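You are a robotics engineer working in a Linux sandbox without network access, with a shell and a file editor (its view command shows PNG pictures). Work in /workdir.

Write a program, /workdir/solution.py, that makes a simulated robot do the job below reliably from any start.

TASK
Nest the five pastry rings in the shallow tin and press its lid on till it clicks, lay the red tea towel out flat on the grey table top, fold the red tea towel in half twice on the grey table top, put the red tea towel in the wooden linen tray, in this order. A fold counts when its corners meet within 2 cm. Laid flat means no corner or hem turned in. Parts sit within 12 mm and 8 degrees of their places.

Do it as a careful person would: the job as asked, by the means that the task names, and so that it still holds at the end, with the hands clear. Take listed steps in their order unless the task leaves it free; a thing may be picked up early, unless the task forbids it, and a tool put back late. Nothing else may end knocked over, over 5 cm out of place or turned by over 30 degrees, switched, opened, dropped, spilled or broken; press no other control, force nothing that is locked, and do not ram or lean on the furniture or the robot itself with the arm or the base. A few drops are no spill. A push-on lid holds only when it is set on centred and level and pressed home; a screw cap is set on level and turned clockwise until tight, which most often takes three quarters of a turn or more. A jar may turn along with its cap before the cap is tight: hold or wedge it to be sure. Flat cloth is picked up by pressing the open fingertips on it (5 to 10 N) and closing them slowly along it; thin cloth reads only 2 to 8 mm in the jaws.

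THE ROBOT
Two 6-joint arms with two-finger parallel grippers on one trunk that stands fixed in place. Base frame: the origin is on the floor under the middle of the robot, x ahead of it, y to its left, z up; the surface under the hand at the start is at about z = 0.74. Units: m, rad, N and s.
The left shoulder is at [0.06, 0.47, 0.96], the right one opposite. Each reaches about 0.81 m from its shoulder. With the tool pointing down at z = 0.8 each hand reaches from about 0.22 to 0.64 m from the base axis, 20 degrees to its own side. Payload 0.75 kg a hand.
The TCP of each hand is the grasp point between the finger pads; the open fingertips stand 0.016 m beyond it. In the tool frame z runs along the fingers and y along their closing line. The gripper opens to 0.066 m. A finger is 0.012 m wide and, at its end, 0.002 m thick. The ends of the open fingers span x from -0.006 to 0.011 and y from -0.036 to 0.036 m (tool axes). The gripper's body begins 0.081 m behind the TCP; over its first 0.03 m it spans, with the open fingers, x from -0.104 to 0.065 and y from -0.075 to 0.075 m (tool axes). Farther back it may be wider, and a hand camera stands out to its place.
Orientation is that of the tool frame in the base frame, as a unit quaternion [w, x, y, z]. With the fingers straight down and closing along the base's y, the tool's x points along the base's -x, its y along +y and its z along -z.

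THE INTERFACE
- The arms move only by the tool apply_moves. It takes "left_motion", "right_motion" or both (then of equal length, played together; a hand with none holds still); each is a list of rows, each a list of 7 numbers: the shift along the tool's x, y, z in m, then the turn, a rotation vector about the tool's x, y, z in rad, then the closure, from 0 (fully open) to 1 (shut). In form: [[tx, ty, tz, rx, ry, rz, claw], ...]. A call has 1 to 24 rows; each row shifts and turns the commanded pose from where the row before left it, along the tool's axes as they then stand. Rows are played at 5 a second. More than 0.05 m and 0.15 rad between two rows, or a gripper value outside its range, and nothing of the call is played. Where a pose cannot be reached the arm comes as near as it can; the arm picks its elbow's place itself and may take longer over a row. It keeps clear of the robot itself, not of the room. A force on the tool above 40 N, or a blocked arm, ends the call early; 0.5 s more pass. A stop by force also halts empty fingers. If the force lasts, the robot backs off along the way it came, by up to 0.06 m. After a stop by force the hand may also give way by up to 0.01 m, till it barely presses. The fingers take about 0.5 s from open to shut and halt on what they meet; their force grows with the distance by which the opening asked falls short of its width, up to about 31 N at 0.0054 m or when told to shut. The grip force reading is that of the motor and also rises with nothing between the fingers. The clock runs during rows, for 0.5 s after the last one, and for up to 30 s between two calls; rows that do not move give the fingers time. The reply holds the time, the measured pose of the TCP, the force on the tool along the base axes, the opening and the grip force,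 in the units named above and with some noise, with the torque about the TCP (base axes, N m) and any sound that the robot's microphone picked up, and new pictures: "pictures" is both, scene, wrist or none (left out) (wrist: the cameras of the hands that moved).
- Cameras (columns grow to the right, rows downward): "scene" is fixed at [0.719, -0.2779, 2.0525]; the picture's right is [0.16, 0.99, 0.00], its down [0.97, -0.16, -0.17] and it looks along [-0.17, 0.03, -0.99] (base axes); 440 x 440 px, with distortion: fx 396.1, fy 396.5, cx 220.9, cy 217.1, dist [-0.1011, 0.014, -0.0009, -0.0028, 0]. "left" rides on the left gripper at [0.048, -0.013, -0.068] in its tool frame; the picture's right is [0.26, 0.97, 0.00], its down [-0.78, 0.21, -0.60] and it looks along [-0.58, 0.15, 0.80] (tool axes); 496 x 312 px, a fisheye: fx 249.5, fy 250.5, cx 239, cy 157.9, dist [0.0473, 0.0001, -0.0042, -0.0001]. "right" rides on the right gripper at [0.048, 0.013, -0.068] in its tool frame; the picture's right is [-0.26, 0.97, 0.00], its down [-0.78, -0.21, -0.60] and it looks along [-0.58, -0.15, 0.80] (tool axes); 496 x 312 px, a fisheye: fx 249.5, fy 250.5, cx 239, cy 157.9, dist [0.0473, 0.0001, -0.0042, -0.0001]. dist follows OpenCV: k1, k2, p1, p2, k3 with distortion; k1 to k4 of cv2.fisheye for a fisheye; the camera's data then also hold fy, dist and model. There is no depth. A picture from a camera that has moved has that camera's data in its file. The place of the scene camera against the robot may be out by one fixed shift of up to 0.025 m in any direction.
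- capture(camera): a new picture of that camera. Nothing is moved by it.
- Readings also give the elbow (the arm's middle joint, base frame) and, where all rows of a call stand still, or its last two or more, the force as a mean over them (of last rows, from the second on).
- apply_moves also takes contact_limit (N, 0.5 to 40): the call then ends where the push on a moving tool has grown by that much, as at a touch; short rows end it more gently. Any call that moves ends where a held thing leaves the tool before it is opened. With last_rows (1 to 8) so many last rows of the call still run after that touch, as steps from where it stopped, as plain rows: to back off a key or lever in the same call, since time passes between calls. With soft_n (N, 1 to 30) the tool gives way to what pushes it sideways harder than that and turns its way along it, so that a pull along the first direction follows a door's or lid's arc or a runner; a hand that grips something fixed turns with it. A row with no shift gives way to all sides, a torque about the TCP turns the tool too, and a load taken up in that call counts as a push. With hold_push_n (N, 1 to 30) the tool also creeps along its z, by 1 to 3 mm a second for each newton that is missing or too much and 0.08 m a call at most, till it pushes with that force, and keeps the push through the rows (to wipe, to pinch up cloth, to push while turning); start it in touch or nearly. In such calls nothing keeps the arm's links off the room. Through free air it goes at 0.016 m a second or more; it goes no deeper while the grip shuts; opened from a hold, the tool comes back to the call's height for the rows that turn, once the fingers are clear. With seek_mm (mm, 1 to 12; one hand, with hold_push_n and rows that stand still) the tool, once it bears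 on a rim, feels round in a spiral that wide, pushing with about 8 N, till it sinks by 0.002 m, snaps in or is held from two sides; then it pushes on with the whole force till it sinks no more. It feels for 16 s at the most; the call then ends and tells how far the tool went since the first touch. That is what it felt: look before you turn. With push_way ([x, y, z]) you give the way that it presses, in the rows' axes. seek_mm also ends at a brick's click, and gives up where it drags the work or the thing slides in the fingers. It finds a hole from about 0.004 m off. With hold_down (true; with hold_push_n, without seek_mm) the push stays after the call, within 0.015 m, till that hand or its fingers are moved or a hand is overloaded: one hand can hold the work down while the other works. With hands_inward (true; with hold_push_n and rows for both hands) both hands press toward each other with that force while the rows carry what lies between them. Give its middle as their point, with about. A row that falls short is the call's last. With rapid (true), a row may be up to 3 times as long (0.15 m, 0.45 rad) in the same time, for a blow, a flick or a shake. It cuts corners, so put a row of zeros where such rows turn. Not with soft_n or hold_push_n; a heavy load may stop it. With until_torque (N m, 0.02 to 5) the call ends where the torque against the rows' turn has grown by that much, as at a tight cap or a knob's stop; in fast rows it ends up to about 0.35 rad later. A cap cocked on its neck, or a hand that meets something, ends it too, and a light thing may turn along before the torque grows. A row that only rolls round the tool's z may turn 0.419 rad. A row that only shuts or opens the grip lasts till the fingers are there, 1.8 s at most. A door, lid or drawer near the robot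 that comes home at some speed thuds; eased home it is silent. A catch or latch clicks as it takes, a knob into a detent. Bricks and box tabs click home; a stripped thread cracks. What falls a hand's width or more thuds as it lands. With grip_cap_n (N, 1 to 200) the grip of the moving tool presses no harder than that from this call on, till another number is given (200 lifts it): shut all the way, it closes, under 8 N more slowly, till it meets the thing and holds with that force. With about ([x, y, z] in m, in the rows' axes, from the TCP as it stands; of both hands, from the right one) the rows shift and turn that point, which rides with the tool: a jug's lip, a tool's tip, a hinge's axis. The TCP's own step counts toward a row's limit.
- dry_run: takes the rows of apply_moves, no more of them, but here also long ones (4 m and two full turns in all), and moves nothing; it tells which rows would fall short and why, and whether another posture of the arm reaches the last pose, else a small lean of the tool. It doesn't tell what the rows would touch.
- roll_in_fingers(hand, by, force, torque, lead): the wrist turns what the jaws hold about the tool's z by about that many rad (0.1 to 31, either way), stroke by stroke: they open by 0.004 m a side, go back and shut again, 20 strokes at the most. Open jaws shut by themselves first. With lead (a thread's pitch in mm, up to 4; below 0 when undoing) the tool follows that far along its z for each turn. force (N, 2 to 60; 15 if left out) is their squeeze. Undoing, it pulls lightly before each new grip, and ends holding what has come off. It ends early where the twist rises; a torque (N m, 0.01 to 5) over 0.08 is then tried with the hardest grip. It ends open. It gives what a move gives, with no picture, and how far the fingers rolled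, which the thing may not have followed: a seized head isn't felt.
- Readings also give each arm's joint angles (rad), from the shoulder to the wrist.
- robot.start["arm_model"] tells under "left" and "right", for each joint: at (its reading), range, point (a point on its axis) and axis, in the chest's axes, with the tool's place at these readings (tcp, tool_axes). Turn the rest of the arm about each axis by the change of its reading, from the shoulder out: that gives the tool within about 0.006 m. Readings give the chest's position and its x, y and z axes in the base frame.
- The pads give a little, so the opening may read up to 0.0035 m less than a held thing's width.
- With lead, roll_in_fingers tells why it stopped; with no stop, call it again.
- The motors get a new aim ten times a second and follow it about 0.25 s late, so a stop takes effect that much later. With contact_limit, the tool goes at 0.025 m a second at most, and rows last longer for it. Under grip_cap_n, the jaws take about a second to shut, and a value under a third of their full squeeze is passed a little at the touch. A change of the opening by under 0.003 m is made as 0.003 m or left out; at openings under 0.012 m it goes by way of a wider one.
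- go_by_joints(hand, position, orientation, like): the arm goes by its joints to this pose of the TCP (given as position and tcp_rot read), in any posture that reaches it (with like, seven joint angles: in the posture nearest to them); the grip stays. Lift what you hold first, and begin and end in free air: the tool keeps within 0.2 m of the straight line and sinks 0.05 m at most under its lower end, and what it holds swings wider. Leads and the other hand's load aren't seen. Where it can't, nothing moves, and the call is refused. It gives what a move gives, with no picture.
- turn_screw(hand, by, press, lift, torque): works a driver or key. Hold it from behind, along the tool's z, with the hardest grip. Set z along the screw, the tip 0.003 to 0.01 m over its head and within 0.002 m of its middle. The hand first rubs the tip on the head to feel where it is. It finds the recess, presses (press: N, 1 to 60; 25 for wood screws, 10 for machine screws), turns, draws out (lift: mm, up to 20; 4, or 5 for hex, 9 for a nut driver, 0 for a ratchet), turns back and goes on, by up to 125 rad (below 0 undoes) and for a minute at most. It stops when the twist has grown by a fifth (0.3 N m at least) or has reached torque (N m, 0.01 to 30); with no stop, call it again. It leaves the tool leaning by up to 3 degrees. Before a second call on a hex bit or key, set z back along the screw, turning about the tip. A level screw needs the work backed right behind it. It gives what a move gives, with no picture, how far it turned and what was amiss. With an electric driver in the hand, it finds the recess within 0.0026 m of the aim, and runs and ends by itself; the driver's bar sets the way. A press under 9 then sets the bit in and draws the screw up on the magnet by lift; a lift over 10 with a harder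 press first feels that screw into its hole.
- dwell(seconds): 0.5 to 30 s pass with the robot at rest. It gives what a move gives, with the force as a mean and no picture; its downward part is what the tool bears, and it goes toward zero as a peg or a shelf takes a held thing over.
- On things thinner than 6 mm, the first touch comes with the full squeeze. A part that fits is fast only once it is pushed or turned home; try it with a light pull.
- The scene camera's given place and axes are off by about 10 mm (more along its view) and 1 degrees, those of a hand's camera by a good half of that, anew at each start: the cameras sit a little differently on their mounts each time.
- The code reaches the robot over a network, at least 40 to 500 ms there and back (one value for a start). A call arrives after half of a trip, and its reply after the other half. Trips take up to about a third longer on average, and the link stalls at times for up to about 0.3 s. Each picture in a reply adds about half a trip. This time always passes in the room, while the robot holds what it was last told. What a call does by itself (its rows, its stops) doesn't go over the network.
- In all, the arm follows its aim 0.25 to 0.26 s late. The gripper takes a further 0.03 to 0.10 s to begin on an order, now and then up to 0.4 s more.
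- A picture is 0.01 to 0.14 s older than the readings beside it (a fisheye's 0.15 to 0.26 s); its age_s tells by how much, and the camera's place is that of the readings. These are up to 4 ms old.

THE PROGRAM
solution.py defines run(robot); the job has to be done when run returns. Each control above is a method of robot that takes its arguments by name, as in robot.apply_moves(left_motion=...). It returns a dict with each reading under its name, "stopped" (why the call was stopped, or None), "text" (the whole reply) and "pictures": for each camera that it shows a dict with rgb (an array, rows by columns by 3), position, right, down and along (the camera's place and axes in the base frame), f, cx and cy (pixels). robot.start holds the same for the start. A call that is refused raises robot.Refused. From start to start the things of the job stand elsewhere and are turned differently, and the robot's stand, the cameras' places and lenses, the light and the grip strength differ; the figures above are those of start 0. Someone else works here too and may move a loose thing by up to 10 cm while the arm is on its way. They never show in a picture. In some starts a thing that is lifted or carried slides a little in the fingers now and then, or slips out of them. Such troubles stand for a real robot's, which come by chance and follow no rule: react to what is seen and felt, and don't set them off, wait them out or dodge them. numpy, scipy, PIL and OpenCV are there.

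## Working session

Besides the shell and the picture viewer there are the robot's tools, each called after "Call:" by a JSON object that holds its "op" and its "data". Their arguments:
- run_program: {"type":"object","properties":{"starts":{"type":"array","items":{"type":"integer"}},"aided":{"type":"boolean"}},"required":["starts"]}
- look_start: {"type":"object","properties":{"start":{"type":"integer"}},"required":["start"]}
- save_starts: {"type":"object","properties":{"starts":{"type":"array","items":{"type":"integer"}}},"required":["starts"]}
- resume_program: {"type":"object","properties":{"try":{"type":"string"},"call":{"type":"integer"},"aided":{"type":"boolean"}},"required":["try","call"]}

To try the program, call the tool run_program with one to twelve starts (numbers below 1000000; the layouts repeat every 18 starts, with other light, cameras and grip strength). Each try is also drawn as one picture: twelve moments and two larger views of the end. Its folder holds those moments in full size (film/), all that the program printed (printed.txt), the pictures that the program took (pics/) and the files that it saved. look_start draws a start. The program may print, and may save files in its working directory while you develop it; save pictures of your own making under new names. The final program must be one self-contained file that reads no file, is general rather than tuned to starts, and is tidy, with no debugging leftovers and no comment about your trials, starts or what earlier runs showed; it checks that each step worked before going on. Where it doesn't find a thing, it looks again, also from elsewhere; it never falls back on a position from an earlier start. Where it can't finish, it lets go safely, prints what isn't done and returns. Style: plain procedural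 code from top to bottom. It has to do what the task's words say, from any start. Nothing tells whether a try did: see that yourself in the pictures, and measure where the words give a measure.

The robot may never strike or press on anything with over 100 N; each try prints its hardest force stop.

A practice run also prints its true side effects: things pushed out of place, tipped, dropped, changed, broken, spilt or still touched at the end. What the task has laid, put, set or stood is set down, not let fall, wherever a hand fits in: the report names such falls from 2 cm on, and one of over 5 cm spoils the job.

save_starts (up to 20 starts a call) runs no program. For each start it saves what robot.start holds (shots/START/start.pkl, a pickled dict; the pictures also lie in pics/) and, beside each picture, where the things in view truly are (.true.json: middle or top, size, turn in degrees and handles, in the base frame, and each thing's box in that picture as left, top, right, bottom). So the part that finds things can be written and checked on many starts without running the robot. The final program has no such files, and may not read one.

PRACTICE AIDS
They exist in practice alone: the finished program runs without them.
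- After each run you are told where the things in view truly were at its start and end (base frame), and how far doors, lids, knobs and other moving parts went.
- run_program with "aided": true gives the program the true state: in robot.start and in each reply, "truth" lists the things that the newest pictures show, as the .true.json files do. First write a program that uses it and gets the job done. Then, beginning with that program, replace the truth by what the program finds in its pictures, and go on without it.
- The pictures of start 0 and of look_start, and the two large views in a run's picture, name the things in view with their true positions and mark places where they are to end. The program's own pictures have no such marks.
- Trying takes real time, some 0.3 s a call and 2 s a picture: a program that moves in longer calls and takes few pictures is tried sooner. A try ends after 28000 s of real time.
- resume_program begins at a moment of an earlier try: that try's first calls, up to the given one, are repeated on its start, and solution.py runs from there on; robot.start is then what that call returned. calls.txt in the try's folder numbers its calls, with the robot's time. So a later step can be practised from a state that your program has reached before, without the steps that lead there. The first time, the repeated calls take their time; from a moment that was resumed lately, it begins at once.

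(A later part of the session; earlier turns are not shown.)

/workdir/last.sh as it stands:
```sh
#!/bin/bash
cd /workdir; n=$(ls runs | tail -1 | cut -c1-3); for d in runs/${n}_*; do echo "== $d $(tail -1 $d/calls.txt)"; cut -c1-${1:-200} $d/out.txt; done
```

```bash
cd /workdir; cat src/30_camera.py src/40_calib.py exp/dev.py
```

```text
# ---------------------------------------------------------------- hand cameras

def camera_axes(picture):
    return Rotation.from_matrix(np.array([picture['right'], picture['down'], picture['along']], float).T).as_matrix()


def bearings(view, uv):
    """Directions, in the camera's axes, of pixels of a fisheye picture."""
    k = view['dist']
    x, y = (uv[..., 0] - view['cx']) / view['f'], (uv[..., 1] - view['cy']) / view['fy']
    r = np.maximum(np.hypot(x, y), 1e-9)
    angle = r
    for _ in range(5):
        a = angle * angle
        angle = r / (1 + a * (k[0] + a * (k[1] + a * (k[2] + a * k[3]))))
    return np.stack([np.sin(angle) * x / r, np.sin(angle) * y / r, np.cos(angle)], -1)


def project(view, points):
    """Pixels of points given in the base frame."""
    k = view['dist']
    c = (points - view['place']) @ view['axes']
    r = np.maximum(np.hypot(c[..., 0], c[..., 1]), 1e-9)
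    angle = np.minimum(np.arctan2(r, c[..., 2]), 1.6)
    a = angle * angle
    scale = angle * (1 + a * (k[0] + a * (k[1] + a * (k[2] + a * k[3])))) / r
    return np.stack([view['f'] * scale * c[..., 0] + view['cx'], view['fy'] * scale * c[..., 1] + view['cy']], -1)


def on_plane(view, uv, z):
    """Where the rays of these pixels meet the level plane at height z."""
    d = bearings(view, np.asarray(uv, float)) @ view['axes'].T
    return view['place'] + d * ((z - view['place'][2]) / np.minimum(d[..., 2], -1e-3))[..., None]


def sample(image, uv, outside=0):
    """Values of an image at pixels, interpolated."""
    flat = np.asarray(uv, np.float32).reshape(-1, 2)
    padded = np.resize(flat, ((len(flat) + 511) // 512, 512, 2))
    values = cv2.remap(image, padded, None, cv2.INTER_LINEAR, borderValue=(outside,) * 3)
    return values.reshape(-1, *image.shape[2:])[:len(flat)].reshape(uv.shape[:-1] + image.shape[2:])


def place_view(view):
    """Put a picture where its camera truly was."""
    h = view['hand']
    place, axes = S['mount'][h]
    R = camera_axes(view) @ axes.T
    view['q'] = inverse(h, view['position'] - R @ place, R)
    view['place'], view['axes'] = true_camera(h, view['q'], S['errors'][h])
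    view['tool'] = true_tool(h, view['q'], S['errors'][h])
    return view


def raw_view(h, reply):
    if h not in reply.get('pictures', {}):
        reply = call('capture', camera=h)
    return dict(reply['pictures'][h], hand=h, read=read_pose(h), gap=gap(h))


def tint(rgb):
    """Red and blue of each pixel against its green, as logarithms."""
    rgb = cv2.GaussianBlur(rgb.astype(np.float32), (0, 0), 0.7) + 6
    return np.log(rgb[..., [0, 2]] / rgb[..., 1:2])


def table_tint(views):
    """The tint of the grey table top: the commonest one near neutral."""
    tints = np.concatenate([tint(v['rgb'])[::4, ::4][v['rgb'][::4, ::4, 1] > 60] for v in views])
    middle = np.array([0.05, -0.05])
    for radius in (0.2, 0.15, 0.1, 0.07, 0.05, 0.05, 0.04, 0.04):
        middle = np.median(tints[norm(tints - middle) < radius], axis=0)
    return middle.astype(np.float32)


# ---------------------------------------------------------------- finding the arms' errors

SURVEY = {   # x, y, z, yaw, tilt, roll: varied views of the table in front of each arm
    'left': [(0.30, 0.36, 1.08, -15, 20, -30), (0.25, 0.26, 1.06, -60, 30, 10), (0.28, 0.14, 0.97, -65, 30, 30),
             (0.33, 0.13, 0.96, -60, 20, -15), (0.40, 0.12, 0.98, -80, -25, 10), (0.49, 0.12, 1.06, -35, 15, -5),
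             (0.45, 0.13, 1.06, 40, -30, -25), (0.30, 0.13, 0.99, 35, -10, -30), (0.28, 0.14, 0.94, -5, 25, 30),
             (0.30, 0.20, 1.02, 0, -20, 0), (0.42, 0.24, 0.99, -10, -25, 0)],
    'right': [(0.26, -0.48, 1.10, 10, 10, 30), (0.27, -0.38, 1.10, 85, 0, -30), (0.47, -0.39, 1.03, 55, 30, -30),
              (0.52, -0.24, 1.06, 55, -5, -20), (0.49, -0.22, 0.95, 85, -35, -30), (0.39, -0.18, 1.01, 65, 5, 25),
              (0.26, -0.22, 0.93, 50, 15, -30), (0.32, -0.20, 1.01, -45, -15, 30), (0.28, -0.37, 0.94, 25, 25, 25),
              (0.34, -0.42, 1.08, 0, -20, 0), (0.38, -0.20, 1.04, 0, -20, 0)]}
ERROR_SPREAD = np.r_[[0.03] * 6, [0.006] * 3, [0.01] * 3, [0.002] * 3, [0.003] * 3, [0.004] * 6]


def feature_tracks(views):
    """Features seen in three or more pictures: picture, point, bearing and size of each sighting."""
    sift = cv2.SIFT_create(contrastThreshold=0.02)
    found = []
    for view in views:
        grey = cv2.normalize(view['rgb'][:, :, 1], None, 0, 230, cv2.NORM_MINMAX)
        free = cv2.erode(1 - S['fingers'][view['hand']], np.ones((11, 11), np.uint8))
        points, codes = sift.detectAndCompute(grey, free)
        if codes is None:
            points, codes = [], np.zeros((0, 128), np.float32)
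        uv = np.array([p.pt for p in points]).reshape(-1, 2) - 0.25
        found.append((bearings(view, uv), np.array([p.size for p in points]),
                      np.sqrt(codes / codes.sum(1, keepdims=True))))
    first = np.cumsum([0] + [len(f[0]) for f in found])
    links = [np.zeros((0, 2), int)]
    for i, (rays_a, _, codes_a) in enumerate(found):
        for j, (rays_b, _, codes_b) in enumerate(found[:i]):
            if min(len(rays_a), len(rays_b)) < 12:
                continue
            distance = np.sqrt(np.maximum(2 - 2 * codes_a @ codes_b.T, 0))
            a, b = np.arange(len(rays_a)), distance.argmin(1)
            best = np.partition(distance, 1, axis=1)
            across = unit(np.cross(rays_a @ views[i]['axes'].T, views[j]['place'] - views[i]['place']))
            good = ((best[:, 0] < 0.78 * best[:, 1]) & (distance.argmin(0)[b] == a)
                    & (np.abs((across * (rays_b[b] @ views[j]['axes'].T)).sum(1)) < 0.22))
            a, b = a[good], b[good]
            if len(a) < 12:
                continue
            _, fits = cv2.findEssentialMat(rays_a[a, :2] / rays_a[a, 2:], rays_b[b, :2] / rays_b[b, 2:],
                                           np.eye(3), cv2.RANSAC, 0.999, 0.005)
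            if fits is not None and fits.sum() >= 12:
                links.append(np.c_[first[i] + a, first[j] + b][fits.ravel() > 0])
    links = np.concatenate(links)
    graph = sparse.coo_matrix((np.ones(len(links)), tuple(links.T)), shape=(first[-1], first[-1]))
    count, point = connected_components(graph, directed=False)
    picture = np.repeat(np.arange(len(views)), np.diff(first))
    pair = point * len(views) + picture
    keep = np.bincount(pair)[pair] == 1
    keep &= np.bincount(point[keep], minlength=count)[point] >= 3
    return (picture[keep], np.unique(point[keep], return_inverse=True)[1],
            np.concatenate([f[0] for f in found])[keep], np.concatenate([f[1] for f in found])[keep])


def summed(index, values, count):
    total = np.zeros((count,) + values.shape[1:])
    np.add.at(total, index, values)
    return total


def adjust(views, picture, point, ray, size):
    """Bundle adjustment of both arms' errors, a little play in each picture, and the features' places."""
    n, m = len(views), point.max() + 1
    spread = np.r_[ERROR_SPREAD, ERROR_SPREAD, np.tile([0.0006] * 3 + [0.002] * 3, n)]
    x = np.zeros(len(spread))
    slope = np.c_[np.zeros((6 * n, 48)), np.eye(6 * n)]
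    X = None
    for scale in (30, 20, 20, 10, 10, 5, 5, 3, 2, 1.5, 1, 1, 0.7, 0.7):
        places, axes = np.zeros((n, 3)), np.zeros((n, 3, 3))
        for i, view in enumerate(views):
            first = 24 * HANDS.index(view['hand'])
            errors, give = x[first:first + 24], x[48 + 6 * i:54 + 6 * i]
            p, R = true_camera(view['hand'], view['q'], errors)
            places[i], axes[i] = p + give[:3], rot(give[3:]) @ R
            for k in range(24 if scale in (30, 5) else 0):
                p1, R1 = true_camera(view['hand'], view['q'], errors + 1e-4 * np.eye(24)[k])
                slope[6 * i:6 * i + 6, first + k] = np.r_[p1 - p, rotvec(R1 @ R.T)] / 1e-4
        seen = np.einsum('nij,nj->ni', axes[picture], ray)
        if X is None:
            M = np.eye(3) - seen[:, :, None] * seen[:, None]
            X = np.linalg.solve(summed(point, M, m) + 1e-9 * np.eye(3),
                                summed(point, M @ places[picture][:, :, None], m))[:, :, 0]
        reach = X[point] - places[picture]
        u = unit(reach)
        miss = u - seen
        pixels = norm(miss) * views[0]['f']
        weight = (views[0]['f'] / (0.3 + 0.03 * size + 0.3 * scale)) ** 2 / (1 + (pixels / scale) ** 2)
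        weight = (weight * (pixels < 4 * scale))[:, None, None]
        by_point = (np.eye(3) - u[:, :, None] * u[:, None]) / norm(reach)[:, None, None]
        by_camera = np.concatenate([-by_point, np.cross(np.eye(3), seen[:, None])], 2)
        point_t, camera_t = weight * by_point, weight * by_camera.transpose(0, 2, 1)
        point_inverse = np.linalg.inv(summed(point, point_t @ by_point, m) + 10 * np.eye(3))
        point_pull = summed(point, point_t @ miss[:, :, None], m).ravel()
        coupling = np.zeros((n, 6, m, 3))
        coupling[picture, :, point] = camera_t @ by_point
        reduced = np.einsum('amj,mjk->amk', coupling.reshape(6 * n, m, 3), point_inverse).reshape(6 * n, -1)
        coupling = coupling.reshape(6 * n, -1)
        H = block_diag(*summed(picture, camera_t @ by_camera, n)) - reduced @ coupling.T
        g = summed(picture, camera_t @ miss[:, :, None], n).ravel() - reduced @ point_pull
        step = -np.linalg.solve(slope.T @ H @ slope + np.diag(spread ** -2.0), slope.T @ g + x / spread ** 2)
        x += step
        X -= (point_inverse @ (point_pull + coupling.T @ (slope @ step)).reshape(m, 3, 1))[:, :, 0]
    return x, X, pixels


def calibrate(views):
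    """Work out from the survey's pictures where the tools and cameras truly are. True if they agree."""
    S['mount'], S['fingers'] = {}, {}
    for h in HANDS:
        own = [v for v in views if v['hand'] == h]
        S['mount'][h] = (np.mean([v['read'][1].T @ (v['position'] - v['read'][0]) for v in own], 0),
                         Rotation.from_matrix([v['read'][1].T @ camera_axes(v) for v in own]).mean().as_matrix())
        brightest = np.percentile([v['rgb'].max(2) for v in own], 85, axis=0)
        S['fingers'][h] = (brightest < 0.4 * np.percentile(brightest, 85)).astype(np.uint8)
    picture, point, ray, size = feature_tracks([place_view(v) for v in views])
    if len(picture) < 300:
        return False
    x, _, pixels = adjust(views, picture, point, ray, size)
    S['errors'] = {'left': x[:24], 'right': x[24:48]}
    for view in views:
        place_view(view)
    well_tied = np.bincount(picture[pixels < 1.5], minlength=len(views)) > 20
    return all(sum(ok for ok, v in zip(well_tied, views) if v['hand'] == h) >= 6 for h in HANDS)


def survey():
    """Look at the table from many poses with both hands, and calibrate on these pictures."""
    views = []
    for lift in (0.0, 0.03):
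        for k in range(len(SURVEY['left'])):
            poses = {h: [(np.array(SURVEY[h][k][:3]) + lift * UP, hand_axes(*SURVEY[h][k][3:]))] for h in HANDS}
            reply = travel(poses, claws={h: 0.0 for h in HANDS}, rest=2, pictures='wrist')
            views += [raw_view(h, reply) for h in HANDS]
        if calibrate(views):
            return views
    raise Trouble('the hand cameras could not be calibrated')


# ---- development harness
import pickle, time, os
np.set_printoptions(precision=4, suppress=True, linewidth=200)
LOG = []
_call = call
def call(control, **arguments):
    reply = _call(control, **arguments)
    if control != 'capture':
        S['n'] = S.get('n', 0) + 1
    LOG.append(dict(control=control, n=S.get('n', 0), r={k: v for k, v in reply.items() if k != 'text'}, cmd=dict(S['command']), claw=dict(S['claw']), tag=S.get('tag', '')))
    return reply
def save(name='state'):
    pickle.dump({k: v for k, v in S.items() if k != 'robot'}, open(name + '.pkl', 'wb'))
    print('saved', name, 'at call', S.get('n'), 'clock', S['reading']['clock'])
def savelog():
    pickle.dump(LOG, open('log.pkl', 'wb'))
def restore(robot, path):
    S.update(pickle.load(open(path, 'rb')))
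    S['robot'] = robot
    S['reading'] = {**S['reading'], **robot.start}
def show(h, p=None, tag=''):
    P, R = tool(h)
    r = S['reading']
    print(tag, h, r['clock'], 'at', P, '' if p is None else 'err %s' % np.round((P - p) * 1000, 1), 'F', r[h + '_contact_force'], 'gap', gap(h), r[h + '_grip_force'])
def truth():
    r = call('capture', camera='scene')
    return {t['name']: t for t in r['truth']}
def start_number():
    return int(os.getcwd().split('start')[-1].split('_')[0])
def quick(robot):
    begin(robot)
    path = '/workdir/cal/%d.pkl' % start_number()
    if os.path.exists(path):
        S.update(pickle.load(open(path, 'rb')))
        return False
    S['views'] = survey()
    pickle.dump({k: S[k] for k in ('errors', 'mount', 'fingers', 'views')}, open(path, 'wb'))
    return True
def towel_truth(tag=''):
    t = truth().get('red tea towel')
    if t is None:
        print(tag, 'towel not in view'); return None
    c = np.array(t['own_corners'])
    print(tag, 'towel', c.round(3).tolist(), 'open', t['lies_open'], 'top', t['top_z'], 'sides', norm(c - np.roll(c, -1, 0)).round(3), {k: v for k, v in t.items() if k not in ('own_corners', 'corners', 'name', 'box', 'lies_open', 'top_z', 'centre')})
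    return c
import builtins, sys
def print(*a, **k):
    if os.path.basename(os.path.dirname(os.getcwd())) == 'runs':
        with open('out.txt', 'a') as f: builtins.print('[%s]' % S.get('reading', {}).get('clock', 0), *a, file=f)
    else:
        builtins.print(*a, **k)
def rejoin(robot, folder):
    restore(robot, '/workdir/runs/%s/state.pkl' % folder)
    log = pickle.load(open('/workdir/runs/%s/log.pkl' % folder, 'rb'))
    entry = [l for l in log if l['control'] != 'capture' and l['r'].get('clock', 0) <= robot.start['clock'] + 0.01][-1]
    S['command'], S['claw'], S['adrift'] = dict(entry['cmd']), dict(entry['claw']), set()
    S['reading'] = {**S['reading'], **entry['r'], **robot.start}
    print('rejoined at', entry['r']['clock'], robot.start['clock'])
```

```bash
cd /workdir; cat exp/cloth1.py exp/cloth2.py exp/cloth3.py exp/cloth5.py exp/view.py exp/e23.py
```

```text
PAD = np.array([0.0035, 0, TIP])
def resync(h):
    p, R = S['command'][h]
    x, y, z, w = Rotation.from_matrix(R).as_quat()
    call('go_by_joints', hand=h, position=p.tolist(), orientation=[w, x, y, z])
    S['adrift'].discard(h)
def look(h, reply={}):
    v = place_view(raw_view(h, reply))
    S.setdefault('pics', []).append(v)
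    return v
def disc(radius):
    return cv2.getStructuringElement(cv2.MORPH_ELLIPSE, (2 * radius + 1,) * 2)
def chart(view, low, high, z, step=0.001):
    x, y = np.meshgrid(np.arange(low[0], high[0], step), np.arange(low[1], high[1], step), indexing='ij')
    P = np.stack([x, y, 0 * x + z], -1)
    uv = project(view, P)
    h = view['hand']
    seen = sample(1 - cv2.dilate(S['fingers'][h], disc(3)).astype(np.float32), uv) > 0.99
    t = sample(tint(view['rgb']) - S['grey'][h], uv)
    green = sample(view['rgb'][:, :, 1], uv)
    redness = cv2.GaussianBlur(t[..., 0] + 0.6 * t[..., 1], (0, 0), 0.0008 / step)
    red = cv2.morphologyEx(((redness > 0.33) & seen & (t[..., 1] > -0.45)).astype(np.uint8), cv2.MORPH_OPEN, disc(1))
    near = cv2.dilate(red, disc(int(0.022 / step))) > 0
    grey = near & seen & (np.abs(redness) < 0.04)
    bright = 1.08 * np.median(green[grey]) if grey.any() else 0
    pale = near & seen & (redness > 0.05) & (t[..., 1] > -0.17) & (green > bright)
    cloth = cv2.morphologyEx(((red > 0) | pale).astype(np.uint8), cv2.MORPH_CLOSE, disc(int(0.004 / step)))
    cloth = cv2.morphologyEx(ndimage.binary_fill_holes(cloth).astype(np.uint8), cv2.MORPH_OPEN, disc(int(0.002 / step)))
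    return dict(low=np.array(low[:2]), step=step, z=z, cloth=cloth, seen=seen, red=red, rgb=sample(view['rgb'], uv))
def at(ch, field, points):
    return sample(field, ((points[..., :2] - ch['low']) / ch['step'])[..., ::-1])
def find_corner(ch, guess, inward, radius=0.05, span=50):
    field = cv2.GaussianBlur(np.where(ch['seen'], ch['cloth'], 0.5).astype(np.float32), (0, 0), 0.0015 / ch['step'])
    s = np.arange(0.004, 0.05, 0.003)[:, None]
    def score(c, a, b):
        total = 0
        for angle, side in ((a, 90), (b, -90)):
            line = c[..., None, :] + s * level(angle)[:2]; n = level(angle + side)[:2]
            total = total + (at(ch, field, line + 0.003 * n) + at(ch, field, line + 0.012 * n) - at(ch, field, line - 0.003 * n) - at(ch, field, line - 0.012 * n)).mean(-1) / 4
        return total
    g = np.arange(-radius, radius, 0.003)
    places = np.stack(np.meshgrid(g, g), -1).reshape(-1, 2) + guess[:2]
    angles = inward + np.arange(-span, span + 1, 8)
    table = np.array([score(places, a - 45, a + 45) for a in angles])
    i, j = np.unravel_index(table.argmax(), table.shape)
    from scipy.optimize import minimize
    x0 = np.r_[places[j] * 1000, angles[i] - 45, angles[i] + 45]
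    fit = minimize(lambda x: -score(x[:2] / 1000, x[2], x[3]) + 2e-4 * (x[3] - x[2] - 90) ** 2, x0, method='Nelder-Mead', options=dict(initial_simplex=np.r_[[x0], x0 + 3 * np.eye(4)], xatol=0.1, fatol=1e-3))
    return np.r_[fit.x[:2] / 1000, ch['z']], fit.x[2], fit.x[3], -fit.fun
def draw_chart(ch, corners=()):
    im = ch['rgb'][:, :, ::-1].copy()
    im[(ch['cloth'] - cv2.erode(ch['cloth'], disc(1))) > 0] = (0, 255, 0)
    for c, a, b, sc in corners:
        for an in (a, b):
            cv2.line(im, *[tuple((((q[:2] - ch['low']) / ch['step'])[::-1]).round().astype(int).tolist()) for q in (c, c + 0.05 * level(an))], (255, 255, 0), 1)
    im = np.ascontiguousarray(im[::-1, ::-1])
    if corners: cv2.putText(im, ' '.join('%.2f' % c[3] for c in corners), (3, 14), 0, 0.5, (0, 255, 255), 1)
    S.setdefault('charts', []).append(im)
    return im
def press_down(h, p, R, force):
    give = 0.0002 + 0.003 * norm((p - shoulder(h))[:2]) ** 2
    aim = p + 0.002 * UP
    for _ in range(8):
        move(h, aim, R, speed=0.07)
        missing = force + 3.5 - S['reading'][h + '_contact_force'][2]
        if missing < 1.5: break
        aim = aim - UP * min(missing * give, 0.008)
    return aim
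def work_jaws(h, claws, **kw):
    p, R = S['command'][h]
    return play({h: [(p + 0.001 * ((len(claws) - 1 - k) % 2) * UP, R) for k in range(len(claws))]}, {h: claws}, **kw)
def shut_on_cloth(h, width):
    work_jaws(h, [claw_for(w) for w in np.linspace(width, 0.012, 9)[1:]] + [1, 1, 1])
    for _ in range(3):
        print('shut', gap(h), S['reading'][h + '_grip_force'])
        if S['reading'][h + '_grip_force'] > 14 and gap(h) < 0.008: break
        work_jaws(h, [claw_for(max(0.0035, gap(h) + 0.0005))] * 2)
        work_jaws(h, [1, 1])
def pinch(h, p, R, width=0.044, force=5):
    tcp = p - R @ PAD
    settle(h, tcp + 0.02 * UP, R, claw=claw_for(width), within=0.002, tries=2)
    press_down(h, tcp, R, force)
    show(h, tcp, 'press'); look(h)
    S['table'] = (tool(h)[0] + tool(h)[1] @ PAD)[2] - 0.002
    shut_on_cloth(h, width)
    r = move(h, at_height(tcp, tool(h)[0][2] + 0.02), R, speed=0.08, pictures='wrist'); look(h, r)
    show(h, tcp, 'lifted')
    return gap(h) > 0.001
def see_corner(h, guess, yaw, inward, lean=0):
    R = hand_axes(yaw, lean)
    r = move(h, at_height(guess, S['table'] + 0.1) + 0.02 * level(inward) - 0.1 * np.tan(np.radians(lean)) * level(yaw), R, claw=0, rest=1, pictures='wrist')
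    ch = chart(look(h, r), guess - 0.11, guess + 0.11, S['table'] + 0.002)
    corner = find_corner(ch, guess, inward)
    draw_chart(ch, [corner]); print('corner', corner)
    return corner
def pinch_corner(h, guess, yaw, inward, lean=0, along_edge=0.012, inset=0.004, width=0.054):
    for attempt in range(3):
        guess, a, b, score = see_corner(h, guess, yaw, inward, lean)
        if (inward - yaw + 180) % 360 - 180 < 0: a, b = b, a
        if pinch(h, guess + along_edge * level(a) + (inset + width / 2) * level(b), hand_axes(a, lean), width, 8):
            return True
        if h in S['adrift']: resync(h)
    raise Trouble('no pinch')
def reaching_axes(h, tips, yaw):
    best = (-9, None)
    outward = level(heading(tips - shoulder(h)))
    for tilt in np.radians(np.arange(0, 112, 2)):
        z = np.sin(tilt) * outward - np.cos(tilt) * UP
        y = unit(np.cross(level(yaw), z))
        R = np.array([np.cross(y, z), y, z]).T
        room = slack(h, tips - R @ PAD, R)
        if room > best[0]: best = (room, R)
        if room > 0.1: break
    return best[1]
def carry(way, speed=0.2, **kw):
    # way: list of (middle, half spacing, heading of 'ahead')
    tips = {h: tool(h)[0] + tool(h)[1] @ PAD for h in HANDS}
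    across = tips['left'] - tips['right']
    marks = np.array([[*(tips['left'] + tips['right']) / 2, norm(across) / 2, heading(rot_z(-np.pi / 2) @ across)]] + [[*m, half, ahead] for m, half, ahead in way])
    dense = np.concatenate([np.linspace(a, b, int(max(norm(b[:3] - a[:3]) / 0.04, abs(b[4] - a[4]) / 15)) + 2)[1:] for a, b in zip(marks, marks[1:])])
    poses = {h: [] for h in HANDS}
    for *middle, half, ahead in dense:
        for h in HANDS:
            p = np.array(middle) + half * level(ahead + 90 * SIDE[h])
            R = reaching_axes(h, p, ahead - 90 * SIDE[h])
            poses[h].append((p - R @ PAD, R))
    print('least slack', [round(min(slack(h, *p) for p in poses[h]), 2) for h in HANDS])
    r = travel(poses, speed=speed, **kw)
    print('carried', [(tool(h)[0] - poses[h][-1][0]).round(3) for h in HANDS], [gap(h) for h in HANDS])
    return r
def slide(h, start, end, yaw, force=5):
    R = reaching_axes(h, start, yaw)
    move(h, start - R @ PAD + 0.03 * UP, R, claw=1)
    aim = press_down(h, start - R @ PAD, R, force)
    show(h, start - R @ PAD, 'slide from')
    goal = aim + (end - start) * [1, 1, 0]
    move(h, goal, R, speed=0.08)
    show(h, goal, 'slide to')
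    move(h, goal + 0.04 * UP, R)
def topdown(views, z=0.742, px=0.001):
    x, y = np.meshgrid(np.arange(0.76, 0.14, -px), np.arange(0.14, -0.38, -px), indexing='ij')
    P = np.stack([x, y, 0 * x + z], -1)
    best = np.zeros(x.shape); out = np.zeros(x.shape + (3,), np.uint8)
    for v in views:
        uv = project(v, P)
        free = sample(1 - cv2.dilate(S['fingers'][v['hand']], np.ones((9, 9), np.uint8)), uv)
        d = P - v['place']; w = free * (-d[..., 2]) / norm(d) ** 3
        m = w > best; out[m] = sample(v['rgb'], uv)[m]; best = np.maximum(best, w)
    return out
def overview(name):
    vs = []
    for h in list(S['adrift']): resync(h)
    move('left', [0.3, 0.25, 1.05], hand_axes(-30, 0), claw=0)
    for Rr in ((0.27, -0.14, 1.08, 0, -25), (0.48, -0.14, 1.04, 0, -10)):
        r = move('right', Rr[:3], hand_axes(*Rr[3:]), claw=0, rest=1, pictures='wrist')
        vs.append(place_view(raw_view('right', r)))
    S.setdefault('tops', []).append(np.ascontiguousarray(topdown(vs, S['table'] + 0.002)[:, :, ::-1]))
    S[name] = vs
def let_go(back=0.0):
    jaws({h: 0.05 for h in HANDS}, rows=1)
    travel({h: [(tool(h)[0] + 0.08 * UP, tool(h)[1])] for h in HANDS}, speed=0.12)
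def fresh():
    S['pics'] = []; S['charts'] = []; S['tops'] = []
def sweep(marks, half, ahead=0, **kw):
    paths = {h: [] for h in HANDS}
    for m in marks:
        for h in HANDS:
            p = np.array(m) + half * level(ahead + 90 * SIDE[h])
            R = reaching_axes(h, p, ahead - 90 * SIDE[h])
            q = joints_for(h, p - R @ PAD, R)
            paths[h].append(forward(h, q + friction_lead(h, q, np.zeros(6))))
    r = play(paths, rapid=True, **kw)
def unpinch(h, shift, width=0.066, force=4):
    P, R = tool(h)
    press_down(h, at_height(P, S['table'] - (R @ PAD)[2]), R, force)
    p, R = S['command'][h]
    steps = np.linspace(0, 1, 9)[1:]
    play({h: [(p + t * shift + 0.001 * (k % 2) * UP, R) for k, t in enumerate(steps)] + [(p + shift, R)]}, {h: [claw_for(0.004 + t * (width - 0.004)) for t in steps] + [claw_for(width)]})
    show(h, None, 'unpinched')
    move(h, tool(h)[0] + 0.05 * UP, tool(h)[1])
def level_axes(h, tips, yaw):
    best = (-9, None)
    for tilt in range(0, 50, 2):
        R = hand_axes(yaw, tilt)
        room = min(slack(h, tips - R @ PAD - dz * UP, R) for dz in (0, 0.012))
        if room > best[0]: best = (room, R)
        if room > 0.05: break
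    print('level axes', h, tips, yaw, tilt, best[0])
    return best[1]
def reaching_axes(h, tips, yaw):
    best = (-9, None)
    outward = level(heading(tips - shoulder(h)))
    for tilt in np.radians(np.arange(0, 112, 2)):
        z = np.sin(tilt) * outward - np.cos(tilt) * UP
        z = unit(z + max(0, np.sin(np.radians(S.get('lean', 0))) - z @ level(yaw)) * level(yaw))
        y = unit(np.cross(level(yaw), z))
        R = np.array([np.cross(y, z), y, z]).T
        room = slack(h, tips - R @ PAD, R)
        if room > best[0]: best = (room, R)
        if room > 0.1: break
    return best[1]
def level_axes(h, tips, yaw):
    best = (-9, None)
    for tilt in range(S.get('lean', 0), 50, 2):
        R = hand_axes(yaw, tilt)
        room = min(slack(h, tips - R @ PAD - dz * UP, R) for dz in (0, 0.012))
        if room > best[0]: best = (room, R)
        if room > 0.05: break
    print('level axes', h, tips, yaw, tilt, best[0])
    return best[1]
def spread(c):
    return max(norm(a - b) for a in c for b in c).round(3)
def settle_all(poses, within=0.001, tries=3, **options):
    for _ in range(tries):
        reply = travel({h: [pose] for h, pose in poses.items()}, **{'speed': 0.1, **options})
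        for h in poses:
            q, way = S['last aim'][h]
            miss = np.clip(q - read_joints(h), -0.012, 0.012) * (np.abs(way) > 0.9)
            S['lead'][h] += np.array([np.where(way < 0, 0.7, 0.3), np.where(way > 0, 0.7, 0.3)]) * miss
            S['lead'][h] = np.clip(S['lead'][h], -0.025, 0.025)
        if all(norm(tool(h)[0] - poses[h][0]) < within for h in poses): break
    return reply
def press_all(poses, force):
    aims = {h: p + 0.002 * UP for h, (p, R) in poses.items()}
    for _ in range(8):
        travel({h: [(aims[h], poses[h][1])] for h in aims}, speed=0.07)
        for h in list(aims):
            missing = force + 3.5 - S['reading'][h + '_contact_force'][2]
            give = 0.0002 + 0.003 * norm((aims[h] - shoulder(h))[:2]) ** 2
            if missing < 1.5 or h in S['adrift']: del aims[h]
            else: aims[h] = aims[h] - UP * min(missing * give, 0.008)
        if not aims: break
def work_all(hands, claws, shifts=None, **kw):
    n = len(claws)
    return play({h: [(S['command'][h][0] + 0.001 * ((n - 1 - k) % 2) * UP + (shifts[h] * (k + 1) / n if shifts else 0), S['command'][h][1]) for k in range(n)] for h in hands}, {h: claws for h in hands}, **kw)
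def pinch_all(grips, width=0.054, force=8):
    poses = {h: (p - R @ PAD, R) for h, (p, R) in grips.items()}
    travel({h: [(p + 0.08 * UP, R)] for h, (p, R) in poses.items()}, claws={h: claw_for(width) for h in poses})
    settle_all({h: (p + 0.02 * UP, R) for h, (p, R) in poses.items()}, within=0.0015, tries=2)
    press_all(poses, force)
    for h in poses: show(h, poses[h][0], 'press'); look(h)
    work_all(list(poses), [claw_for(w) for w in np.linspace(width, 0.012, 9)[1:]] + [1, 1, 1])
    for h in poses: show(h, poses[h][0], 'shut')
    for _ in range(3):
        weak = [h for h in poses if S['reading'][h + '_grip_force'] < 14 or gap(h) > 0.008]
        if not weak: break
        work_all(weak, [claw_for(max(0.0035, max(gap(h) for h in weak) + 0.0005))] * 2)
        work_all(weak, [1, 1])
    r = travel({h: [(at_height(p, tool(h)[0][2] + 0.02), R)] for h, (p, R) in poses.items()}, speed=0.08, pictures='wrist')
    for h in poses: show(h, poses[h][0], 'lifted'); look(h, r)
def unpinch_all(shift, width=0.066, force=4):
    press_all({h: (at_height(tool(h)[0], S['table'] - (tool(h)[1] @ PAD)[2]), tool(h)[1]) for h in HANDS}, force)
    work_all(HANDS, [claw_for(w) for w in np.linspace(0.004, width, 9)[1:]] + [claw_for(width)], {h: shift for h in HANDS})
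    travel({h: [(tool(h)[0] + 0.05 * UP, tool(h)[1])] for h in HANDS}, speed=0.12)
def grip_between(a, b, inset, h):
    yaw = heading(b - a) - 90 * SIDE[h]
    p = at_height((a + b) / 2 + inset * level(yaw), S['table'] + 0.001)
    return p, level_axes(h, p, yaw)
def held_half():
    return norm(np.subtract(*[tool(h)[0] + tool(h)[1] @ PAD for h in HANDS])[:2]) / 2
def holding(h, tips, ahead):
    return reaching_axes(h, tips, ahead + S['facing'][h])
def two_hand_poses(marks):
    poses = {h: [] for h in HANDS}
    for *middle, half, ahead in marks:
        for h in HANDS:
            p = np.array(middle) + half * level(ahead + 90 * SIDE[h])
            R = reaching_axes(h, p, ahead + S['facing'][h])
            poses[h].append((p - R @ PAD, R))
    print('least slack', [round(min(slack(h, *p) for p in poses[h]), 2) for h in HANDS])
    return poses
def carry(way, speed=0.2, **kw):
    tips = {h: tool(h)[0] + tool(h)[1] @ PAD for h in HANDS}
    across = tips['left'] - tips['right']
    marks = np.array([[*(tips['left'] + tips['right']) / 2, norm(across) / 2, heading(rot_z(-np.pi / 2) @ across)]] + [[*m, half, ahead] for m, half, ahead in way])
    dense = np.concatenate([np.linspace(a, b, int(max(norm(b[:3] - a[:3]) / 0.04, abs(b[4] - a[4]) / 15)) + 2)[1:] for a, b in zip(marks, marks[1:])])
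    poses = two_hand_poses(dense)
    r = travel(poses, speed=speed, **kw)
    print('carried', [(tool(h)[0] - poses[h][-1][0]).round(3) for h in HANDS], [gap(h) for h in HANDS])
    return r
def sweep(marks, half, ahead=0, **kw):
    paths = {}
    for h, poses in two_hand_poses([[*m, half, ahead] for m in marks]).items():
        q = [read_joints(h)] + [joints_for(h, *pose) for pose in poses]
        paths[h] = [forward(h, b + friction_lead(h, b, (b - a) / 0.01)) for a, b in zip(q, q[1:])]
    r = play(paths, rapid=True, **kw)
def grip_between(a, b, inset, h):
    along = heading(b - a)
    p = at_height((a + b) / 2 + inset * level(along - 90 * SIDE[h]), S['table'] + 0.001)
    return p, level_axes(h, p, along + S['facing'][h])
def pairs(tag):
    t = truth().get('red tea towel')
    if t is None: print(tag, 'not seen'); return
    c = np.array(t['own_corners'])
    print(tag, 'A-D', ((c[0] - c[3]) * 1000).round(), 'B-C', ((c[1] - c[2]) * 1000).round(), 'C', c[2], 'D', c[3], 'top', t['top_z'], 'open', t['lies_open'], 'mid', t['centre'][:2], 'gaps', [gap(h) for h in HANDS])
    return c
def tips(h):
    return tool(h)[0] + tool(h)[1] @ PAD
def variant():
    n = int(open('/workdir/variant').read()); open('/workdir/variant', 'w').write(str(n + 1)); print('variant', n)
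    return n
def snap(low=(0.22, -0.34), high=(0.6, 0.1)):
    move('left', [0.3, 0.2, 0.98], hand_axes(-60), claw=0)
    v = look('right', move('right', [0.34, -0.13, 0.99], hand_axes(0, -20), claw=0, rest=2, pictures='wrist'))
    x, y = np.meshgrid(np.arange(high[0], low[0], -0.001), np.arange(high[1], low[1], -0.001), indexing='ij')
    S['tops'].append(np.ascontiguousarray(sample(v['rgb'], project(v, np.stack([x, y, 0 * x + S['table'] + 0.002], -1)))[:, :, ::-1]))
def go_tips(ways, **kw):
    return travel({h: [(p - R @ PAD, R) for p, R in way] for h, way in ways.items()}, **kw)
def unpinch_both(outward, width=0.066, force=3):
    press_all({h: (at_height(tool(h)[0], S["table"] - (tool(h)[1] @ PAD)[2] + 0.003), tool(h)[1]) for h in HANDS}, force)
    for h in HANDS: show(h, None, 'pressed'); look(h)
    work_all(HANDS, [claw_for(w) for w in np.linspace(0.004, width, 9)[1:]] + [claw_for(width)], {h: outward * width / 2 for h in HANDS})
def free_pixels(h):
    return 1 - cv2.dilate(S['fingers'][h], disc(6)).astype(np.float32)
def best_view(h, points, heights=(0.25, 0.3, 0.35), yaws=range(-90, 91, 30)):
    lens = next(v for v in S['views'] if v['hand'] == h)
    middle, best = points.mean(0), (-9, None)
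    free = free_pixels(h); free[:6] = free[-6:] = free[:, :6] = free[:, -6:] = 0
    for yaw in yaws:
        for tilt in (-35, -20, -5, 10):
            R = hand_axes(yaw, tilt)
            for height in heights:
                for dx in (-0.15, -0.075, 0, 0.075):
                    for dy in (-0.12, -0.06, 0, 0.06, 0.12):
                        p = at_height(middle + [dx, dy, 0], S['table'] + height)
                        if p[0] < 0.24 or slack(h, p, R) < 0.1: continue
                        place, axes = true_camera(h, joints_for(h, p, R), S['errors'][h])
                        seen = sample(free, project(dict(lens, place=place, axes=axes), points)) > 0.99
                        d = points - place
                        score = np.mean(seen * (1 + 0.1 * np.log(-d[:, 2] / norm(d) ** 3)))
                        if score > best[0]: best = (score, (p, R), seen.mean(), yaw, tilt)
    print('view', h, best[0], best[1][0], best[2:])
    return best[1]
def patch(low, high, n=7):
    x, y = np.meshgrid(np.linspace(low[0], high[0], n), np.linspace(low[1], high[1], n))
    return np.c_[x.ravel(), y.ravel(), np.full(n * n, S['table'])]
def pairs(tag):
    t = truth().get('red tea towel')
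    if t is None: print(tag, 'not seen'); return
    c = np.array(t['own_corners'])
    print(tag, 'A-D', ((c[0] - c[3]) * 1000).round(), 'B-C', ((c[1] - c[2]) * 1000).round(), 'C', c[2], 'D', c[3], 'top', t['top_z'], 'open', t['lies_open'], 'gaps', [gap(h) for h in HANDS])
    return c
def tips(h):
    return tool(h)[0] + tool(h)[1] @ PAD
def run(robot):
    rejoin(robot, '023_start7'); fresh()
    z = S['table'] = 0.742; y = -0.12; S['lean'] = 0
    S['facing'] = {'left': -90, 'right': 90}
    move('right', [0.3, -0.28, 0.86], hand_axes(0))
    c = towel_truth('flat')
    for h, k in (('left', 0), ('right', 1)):
        p = at_height(c[k], z) + [0.03, -0.014 * SIDE[h], 0]
        slide(h, p, p + [0.028, 0, 0], 0)
    travel({'left': [(np.array([0.3, 0.05, 0.86]), hand_axes(-90))], 'right': [(np.array([0.3, -0.28, 0.86]), hand_axes(90))]}, claws={h: 0 for h in HANDS})
    c = towel_truth('flat')
    grips = {}
    for h, k in (('left', 0), ('right', 1)):
        yaw = S['facing'][h]
        corner, a, b, score = see_corner(h, c[k] + [0.012, 0, 0], yaw, yaw / 2)
        if h == 'right': a, b = b, a
        p = corner + 0.012 * level(a) + 0.031 * level(b)
        p[0] = max(p[0], 0.27)
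        print(h, 'corner', corner, 'truth', c[k], 'grip', p)
        grips[h] = (p, hand_axes(a))
    pinch_all(grips)
    c = pairs('pinched'); print(c[0] - tips('left'), c[1] - tips('right'))
    half = held_half(); print(half)
    if min(gap(h) for h in HANDS) < 0.001: save(); savelog(); return
    carry([((0.36, y, z + 0.2), half, 0), ((0.36, y, z + 0.5), half, 0), ((0.27, y, z + 0.5), half, 0), ((0.26, y, z + 0.48), half, 0)], rest=10)
    c = pairs('hang'); print(c[0] - tips('left'), c[1] - tips('right')); save('hang')
    sweep([(0.26 + d, y, z + u) for d, u in ((0.02, .476), (0.05, .46), (0.08, .435), (.12, .398), (.16, .356), (.2, .315), (.24, .275), (.27, .245), (.285, .235), (.29, .23))], half, 0)
    c = pairs('half laid'); look('left'); look('right'); save('turn')
    x = (c[2, 0] + c[3, 0]) / 2
    carry([((x + 0.2, y, z + 0.21), half, 0), ((x + 0.13, y, z + 0.15), half, 0), ((x + 0.08, y, z + 0.09), half, 0)], speed=0.15, rest=1)
    c = pairs('near'); look('left'); look('right'); save('near')
    goal = {h: at_height(c[k], z + 0.02) + [0.03, -0.012 * SIDE[h], 0] for h, k in (('left', 3), ('right', 2))}
    R = {h: hand_axes(S['facing'][h]) for h in HANDS}
    travel({h: [(goal[h] + 0.025 * UP - R[h] @ PAD, R[h]), (goal[h] - R[h] @ PAD, R[h])] for h in HANDS}, speed=0.08, rest=1)
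    c = pairs('over'); look('left'); look('right'); save('over')
    jaws({h: 0.05 for h in HANDS}, rows=3)
    c = pairs('opened'); look('left'); look('right')
    travel({h: [(tool(h)[0] + 0.08 * UP, tool(h)[1])] for h in HANDS}, speed=0.12)
    c = pairs('fold 1'); look('left'); look('right')
    save(); savelog()
```

```bash
cd /workdir; cat pics.py; cat viz.py | head -40; ./last.sh | grep -v RESULT | head -40; python3 pics.py p
```

```text
from viz import *
import sys,glob
n=sorted(glob.glob('runs/*'))[-1][:8]
rows=[]
for d in sorted(glob.glob(n+'*')) if len(sys.argv)<3 else sys.argv[2:]:
    loadS(d+'/state.pkl')
    for k in sys.argv[1]:
        if k=='p': ims=[text(cv2.resize(v['rgb'][0:240,90:410,::-1],None,fx=0.7,fy=0.7,interpolation=cv2.INTER_AREA),f"{k} {v['hand'][0]} gap {v['gap']*1000:.1f}") for k,v in enumerate(S['pics'])]
        if k=='P': ims=[text(big(v,1),f"{k} {v['hand'][0]} gap {v['gap']*1000:.1f}") for k,v in enumerate(S['pics'])]
        if k=='c': ims=S['charts']
        if k=='t': ims=[cv2.resize(i,None,fx=.75,fy=.75,interpolation=cv2.INTER_AREA) for i in S['tops']]
        rows+=ims
W=1800; x=y=hh=0; M=np.zeros((5000,W,3),np.uint8); mx=0
for i in rows:
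    if x+i.shape[1]>W: x=0;y+=hh;hh=0
    M[y:y+i.shape[0],x:x+i.shape[1]]=i; x+=i.shape[1]; hh=max(hh,i.shape[0]); mx=max(mx,x)
cv2.imwrite('v/a.png',M[:y+hh,:mx])
from lib import *
def big(view,sc=2):
    return cv2.resize(view['rgb'][:,:,::-1],None,fx=sc,fy=sc,interpolation=cv2.INTER_CUBIC)
def circ(c,r,axis=(0,0,1),n=64):
    a=np.linspace(0,2*np.pi,n); M=swing(UP,unit(axis)) if unit(axis)[2]>-0.99 else np.eye(3)
    return np.array(c)+np.stack([r*np.cos(a),r*np.sin(a),0*a],-1)@M.T
def line(im,uv,col,sc=2,closed=False):
    cv2.polylines(im,[np.round(((uv+0.5)*sc-0.5)*16).astype(np.int32)],closed,col,1,cv2.LINE_AA,4)
def dots(im,uv,col,sc=2,r=1):
    for p in np.reshape(uv,(-1,2)): cv2.circle(im,tuple(np.round((p+0.5)*sc-0.5).astype(int).tolist()),r,col,-1)
def grid(ims,cols,out='v/a.png'):
    H=max(i.shape[0] for i in ims); W=max(i.shape[1] for i in ims); M=np.zeros((((len(ims)+cols-1)//cols)*H,cols*W,3),np.uint8)
    for k,i in enumerate(ims): M[k//cols*H:k//cols*H+i.shape[0],k%cols*W:k%cols*W+i.shape[1]]=i if i.ndim==3 else i[:,:,None]
    cv2.imwrite(out,M)
def crop(im,uv,half,sc=2):
    c=(np.array(uv)*sc).astype(int); p=cv2.copyMakeBorder(im,half,half,half,half,0); c=np.clip(c,0,[im.shape[1],im.shape[0]])
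    return p[c[1]:c[1]+2*half,c[0]:c[0]+2*half]
def text(im,t):
    cv2.putText(im,str(t),(3,14),0,0.5,(0,255,255),1); return im
def loadS(path):
    S.clear(); S.update(pickle.load(open(path,'rb')))
== runs/043_start7 294 564.9 s capture
[208.2] rejoined at 208.2 208.2
[210.7] corner (array([0.2431, 0.0582, 0.744 ]), np.float64(-95.85868993387868), np.float64(-1.3942605579973506), np.float64(0.9581864015185892))
[219.9] slide from left 219.9 at [0.2741 0.0411 0.7597] err [ 2.5 -3.1 -0.3] F [0.9, -0.9, 9.6] gap 0.0 17.7
[222.1] slide to left 222.1 at [0.3044 0.0392 0.7602] err [ 0.9 -5.   5. ] F [-5.3, 5.6, 6.0] gap 0.0 18.0
[228.1] corner (array([0.2617, 0.0632, 0.744 ]), np.float64(-101.90244329430826), np.float64(-7.180687809644451), np.float64(0.9600854205025474))
[230.3] corner (array([ 0.2271, -0.2831,  0.744 ]), np.float64(-6.586492686457457), np.float64(85.53232489875771), np.float64(0.9650360413610585))
[238.1] slide from right 238.1 at [ 0.2554 -0.2691  0.7599] err [-0.1 -0.  -0.1] F [-2.6, 0.0, 10.5] gap 0.0 19.5
[240.2] slide to right 240.2 at [ 0.3027 -0.2669  0.7601] err [-0.8  2.2  0.5] F [-8.1, -4.0, 12.7] gap 0.0 19.1
[246.2] corner (array([ 0.2516, -0.293 ,  0.744 ]), np.float64(6.40412670269766), np.float64(95.36849310691288), np.float64(0.9689991571427642))
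[271.7] corner (array([0.2343, 0.0552, 0.744 ]), np.float64(-92.68012287199022), np.float64(1.7412434657396343), np.float64(0.9304864516694842))
[280.9] slide from left 280.9 at [0.2637 0.039  0.7598] err [ 1.  -2.2 -0.2] F [0.3, -1.1, 7.1] gap 0.0 19.5
[283.0] slide to left 283.0 at [0.3047 0.0381 0.7602] err [ 1.2 -3.1  3.1] F [-5.9, 7.1, 6.6] gap 0.0 19.9
[289.0] corner (array([0.2545, 0.0597, 0.744 ]), np.float64(-101.22310194421723), np.float64(-3.5767519222813187), np.float64(0.9450698741808532))
[291.2] corner (array([ 0.2325, -0.2857,  0.744 ]), np.float64(-1.7764205629967607), np.float64(88.67377788750294), np.float64(0.9702618076395638))
[298.8] slide from right 298.8 at [ 0.2615 -0.2718  0.7599] err [ 0.5 -0.  -0.1] F [-1.1, -3.8, 8.2] gap 0.0 18.2
[300.9] slide to right 300.9 at [ 0.303  -0.271   0.7603] err [-0.5  0.8  0.7] F [-6.1, -3.9, 7.1] gap 0.0 18.6
[306.8] corner (array([ 0.2489, -0.2923,  0.744 ]), np.float64(5.721995974515973), np.float64(95.93712535808235), np.float64(0.9712137405813962))
[331.3] corner (array([0.226 , 0.0436, 0.744 ]), np.float64(-90.02716526703523), np.float64(6.831092077215527), np.float64(0.9503872037578589))
[340.4] slide from left 340.4 at [0.2564 0.0265 0.7595] err [ 2.  -3.1 -0.5] F [2.5, -3.9, 10.9] gap 0.0 20.3
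[342.8] slide to left 342.8 at [0.3038 0.0237 0.76  ] err [ 0.3 -5.9  5.1] F [-5.4, 7.8, 8.3] gap 0.0 19.1
[348.8] corner (array([0.2582, 0.0534, 0.744 ]), np.float64(-101.98927417455069), np.float64(-2.9370468337720093), np.float64(0.9232161952504804))
[351.2] corner (array([ 0.2327, -0.2828,  0.744 ]), np.float64(-12.711122092504084), np.float64(86.17324410142666), np.float64(0.9300199915530369))
[358.8] slide from right 358.8 at [ 0.2616 -0.2685  0.7598] err [ 0.3  0.3 -0.2] F [1.1, 0.8, 10.5] gap 0.0 17.6
[360.9] slide to right 360.9 at [ 0.3034 -0.2669  0.76  ] err [-0.1  1.8  0.1] F [-6.8, -2.6, 7.6] gap 0.0 17.6
[366.9] corner (array([ 0.2572, -0.2975,  0.744 ]), np.float64(-1.7472139501944344), np.float64(94.33800257418821), np.float64(0.9517446999291994))
[398.1] corner (array([0.2223, 0.0252, 0.744 ]), np.float64(-82.34155251274784), np.float64(16.956097250475917), np.float64(0.944207929390526))
[405.7] slide from left 405.7 at [0.2515 0.0109 0.7597] err [ 0.7 -0.3 -0.3] F [0.2, 1.2, 7.6] gap 0.0 18.2
[408.0] slide to left 408.0 at [0.3039 0.0073 0.7604] err [ 0.4 -3.9  3.1] F [-5.7, 8.3, 5.7] gap 0.0 17.9
[414.0] corner (array([0.2641, 0.0368, 0.744 ]), np.float64(-97.1931418892957), np.float64(5.313004736778412), np.float64(0.9004379663980828))
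[416.1] corner (array([ 0.2396, -0.2965,  0.744 ]), np.float64(-7.939206136807119), np.float64(91.77470197223727), np.float64(0.9366952981694799))
[423.7] slide from right 423.7 at [ 0.2676 -0.2834  0.76  ] err [-0.5 -0.8  0. ] F [-4.3, -3.8, 8.0] gap 0.0 20.0
[425.6] slide to right 425.6 at [ 0.3034 -0.2807  0.7602] err [-0.1  1.9  0.4] F [-5.7, -1.8, 6.8] gap 0.0 19.4
[431.8] corner (array([ 0.2585, -0.301 ,  0.744 ]), np.float64(2.970993753507771), np.float64(99.7138989795236), np.float64(0.9329479237080307))
[463.9] corner (array([0.2083, 0.0233, 0.744 ]), np.float64(-80.42184240976488), np.float64(16.148850831051426), np.float64(0.9564315118106095))
[469.9] a move fell short: out of reach
[471.0] a move fell short: out of reach
[472.1] a move fell short: out of reach
[473.2] a move fell short: out of reach
[474.3] a move fell short: out of reach
```

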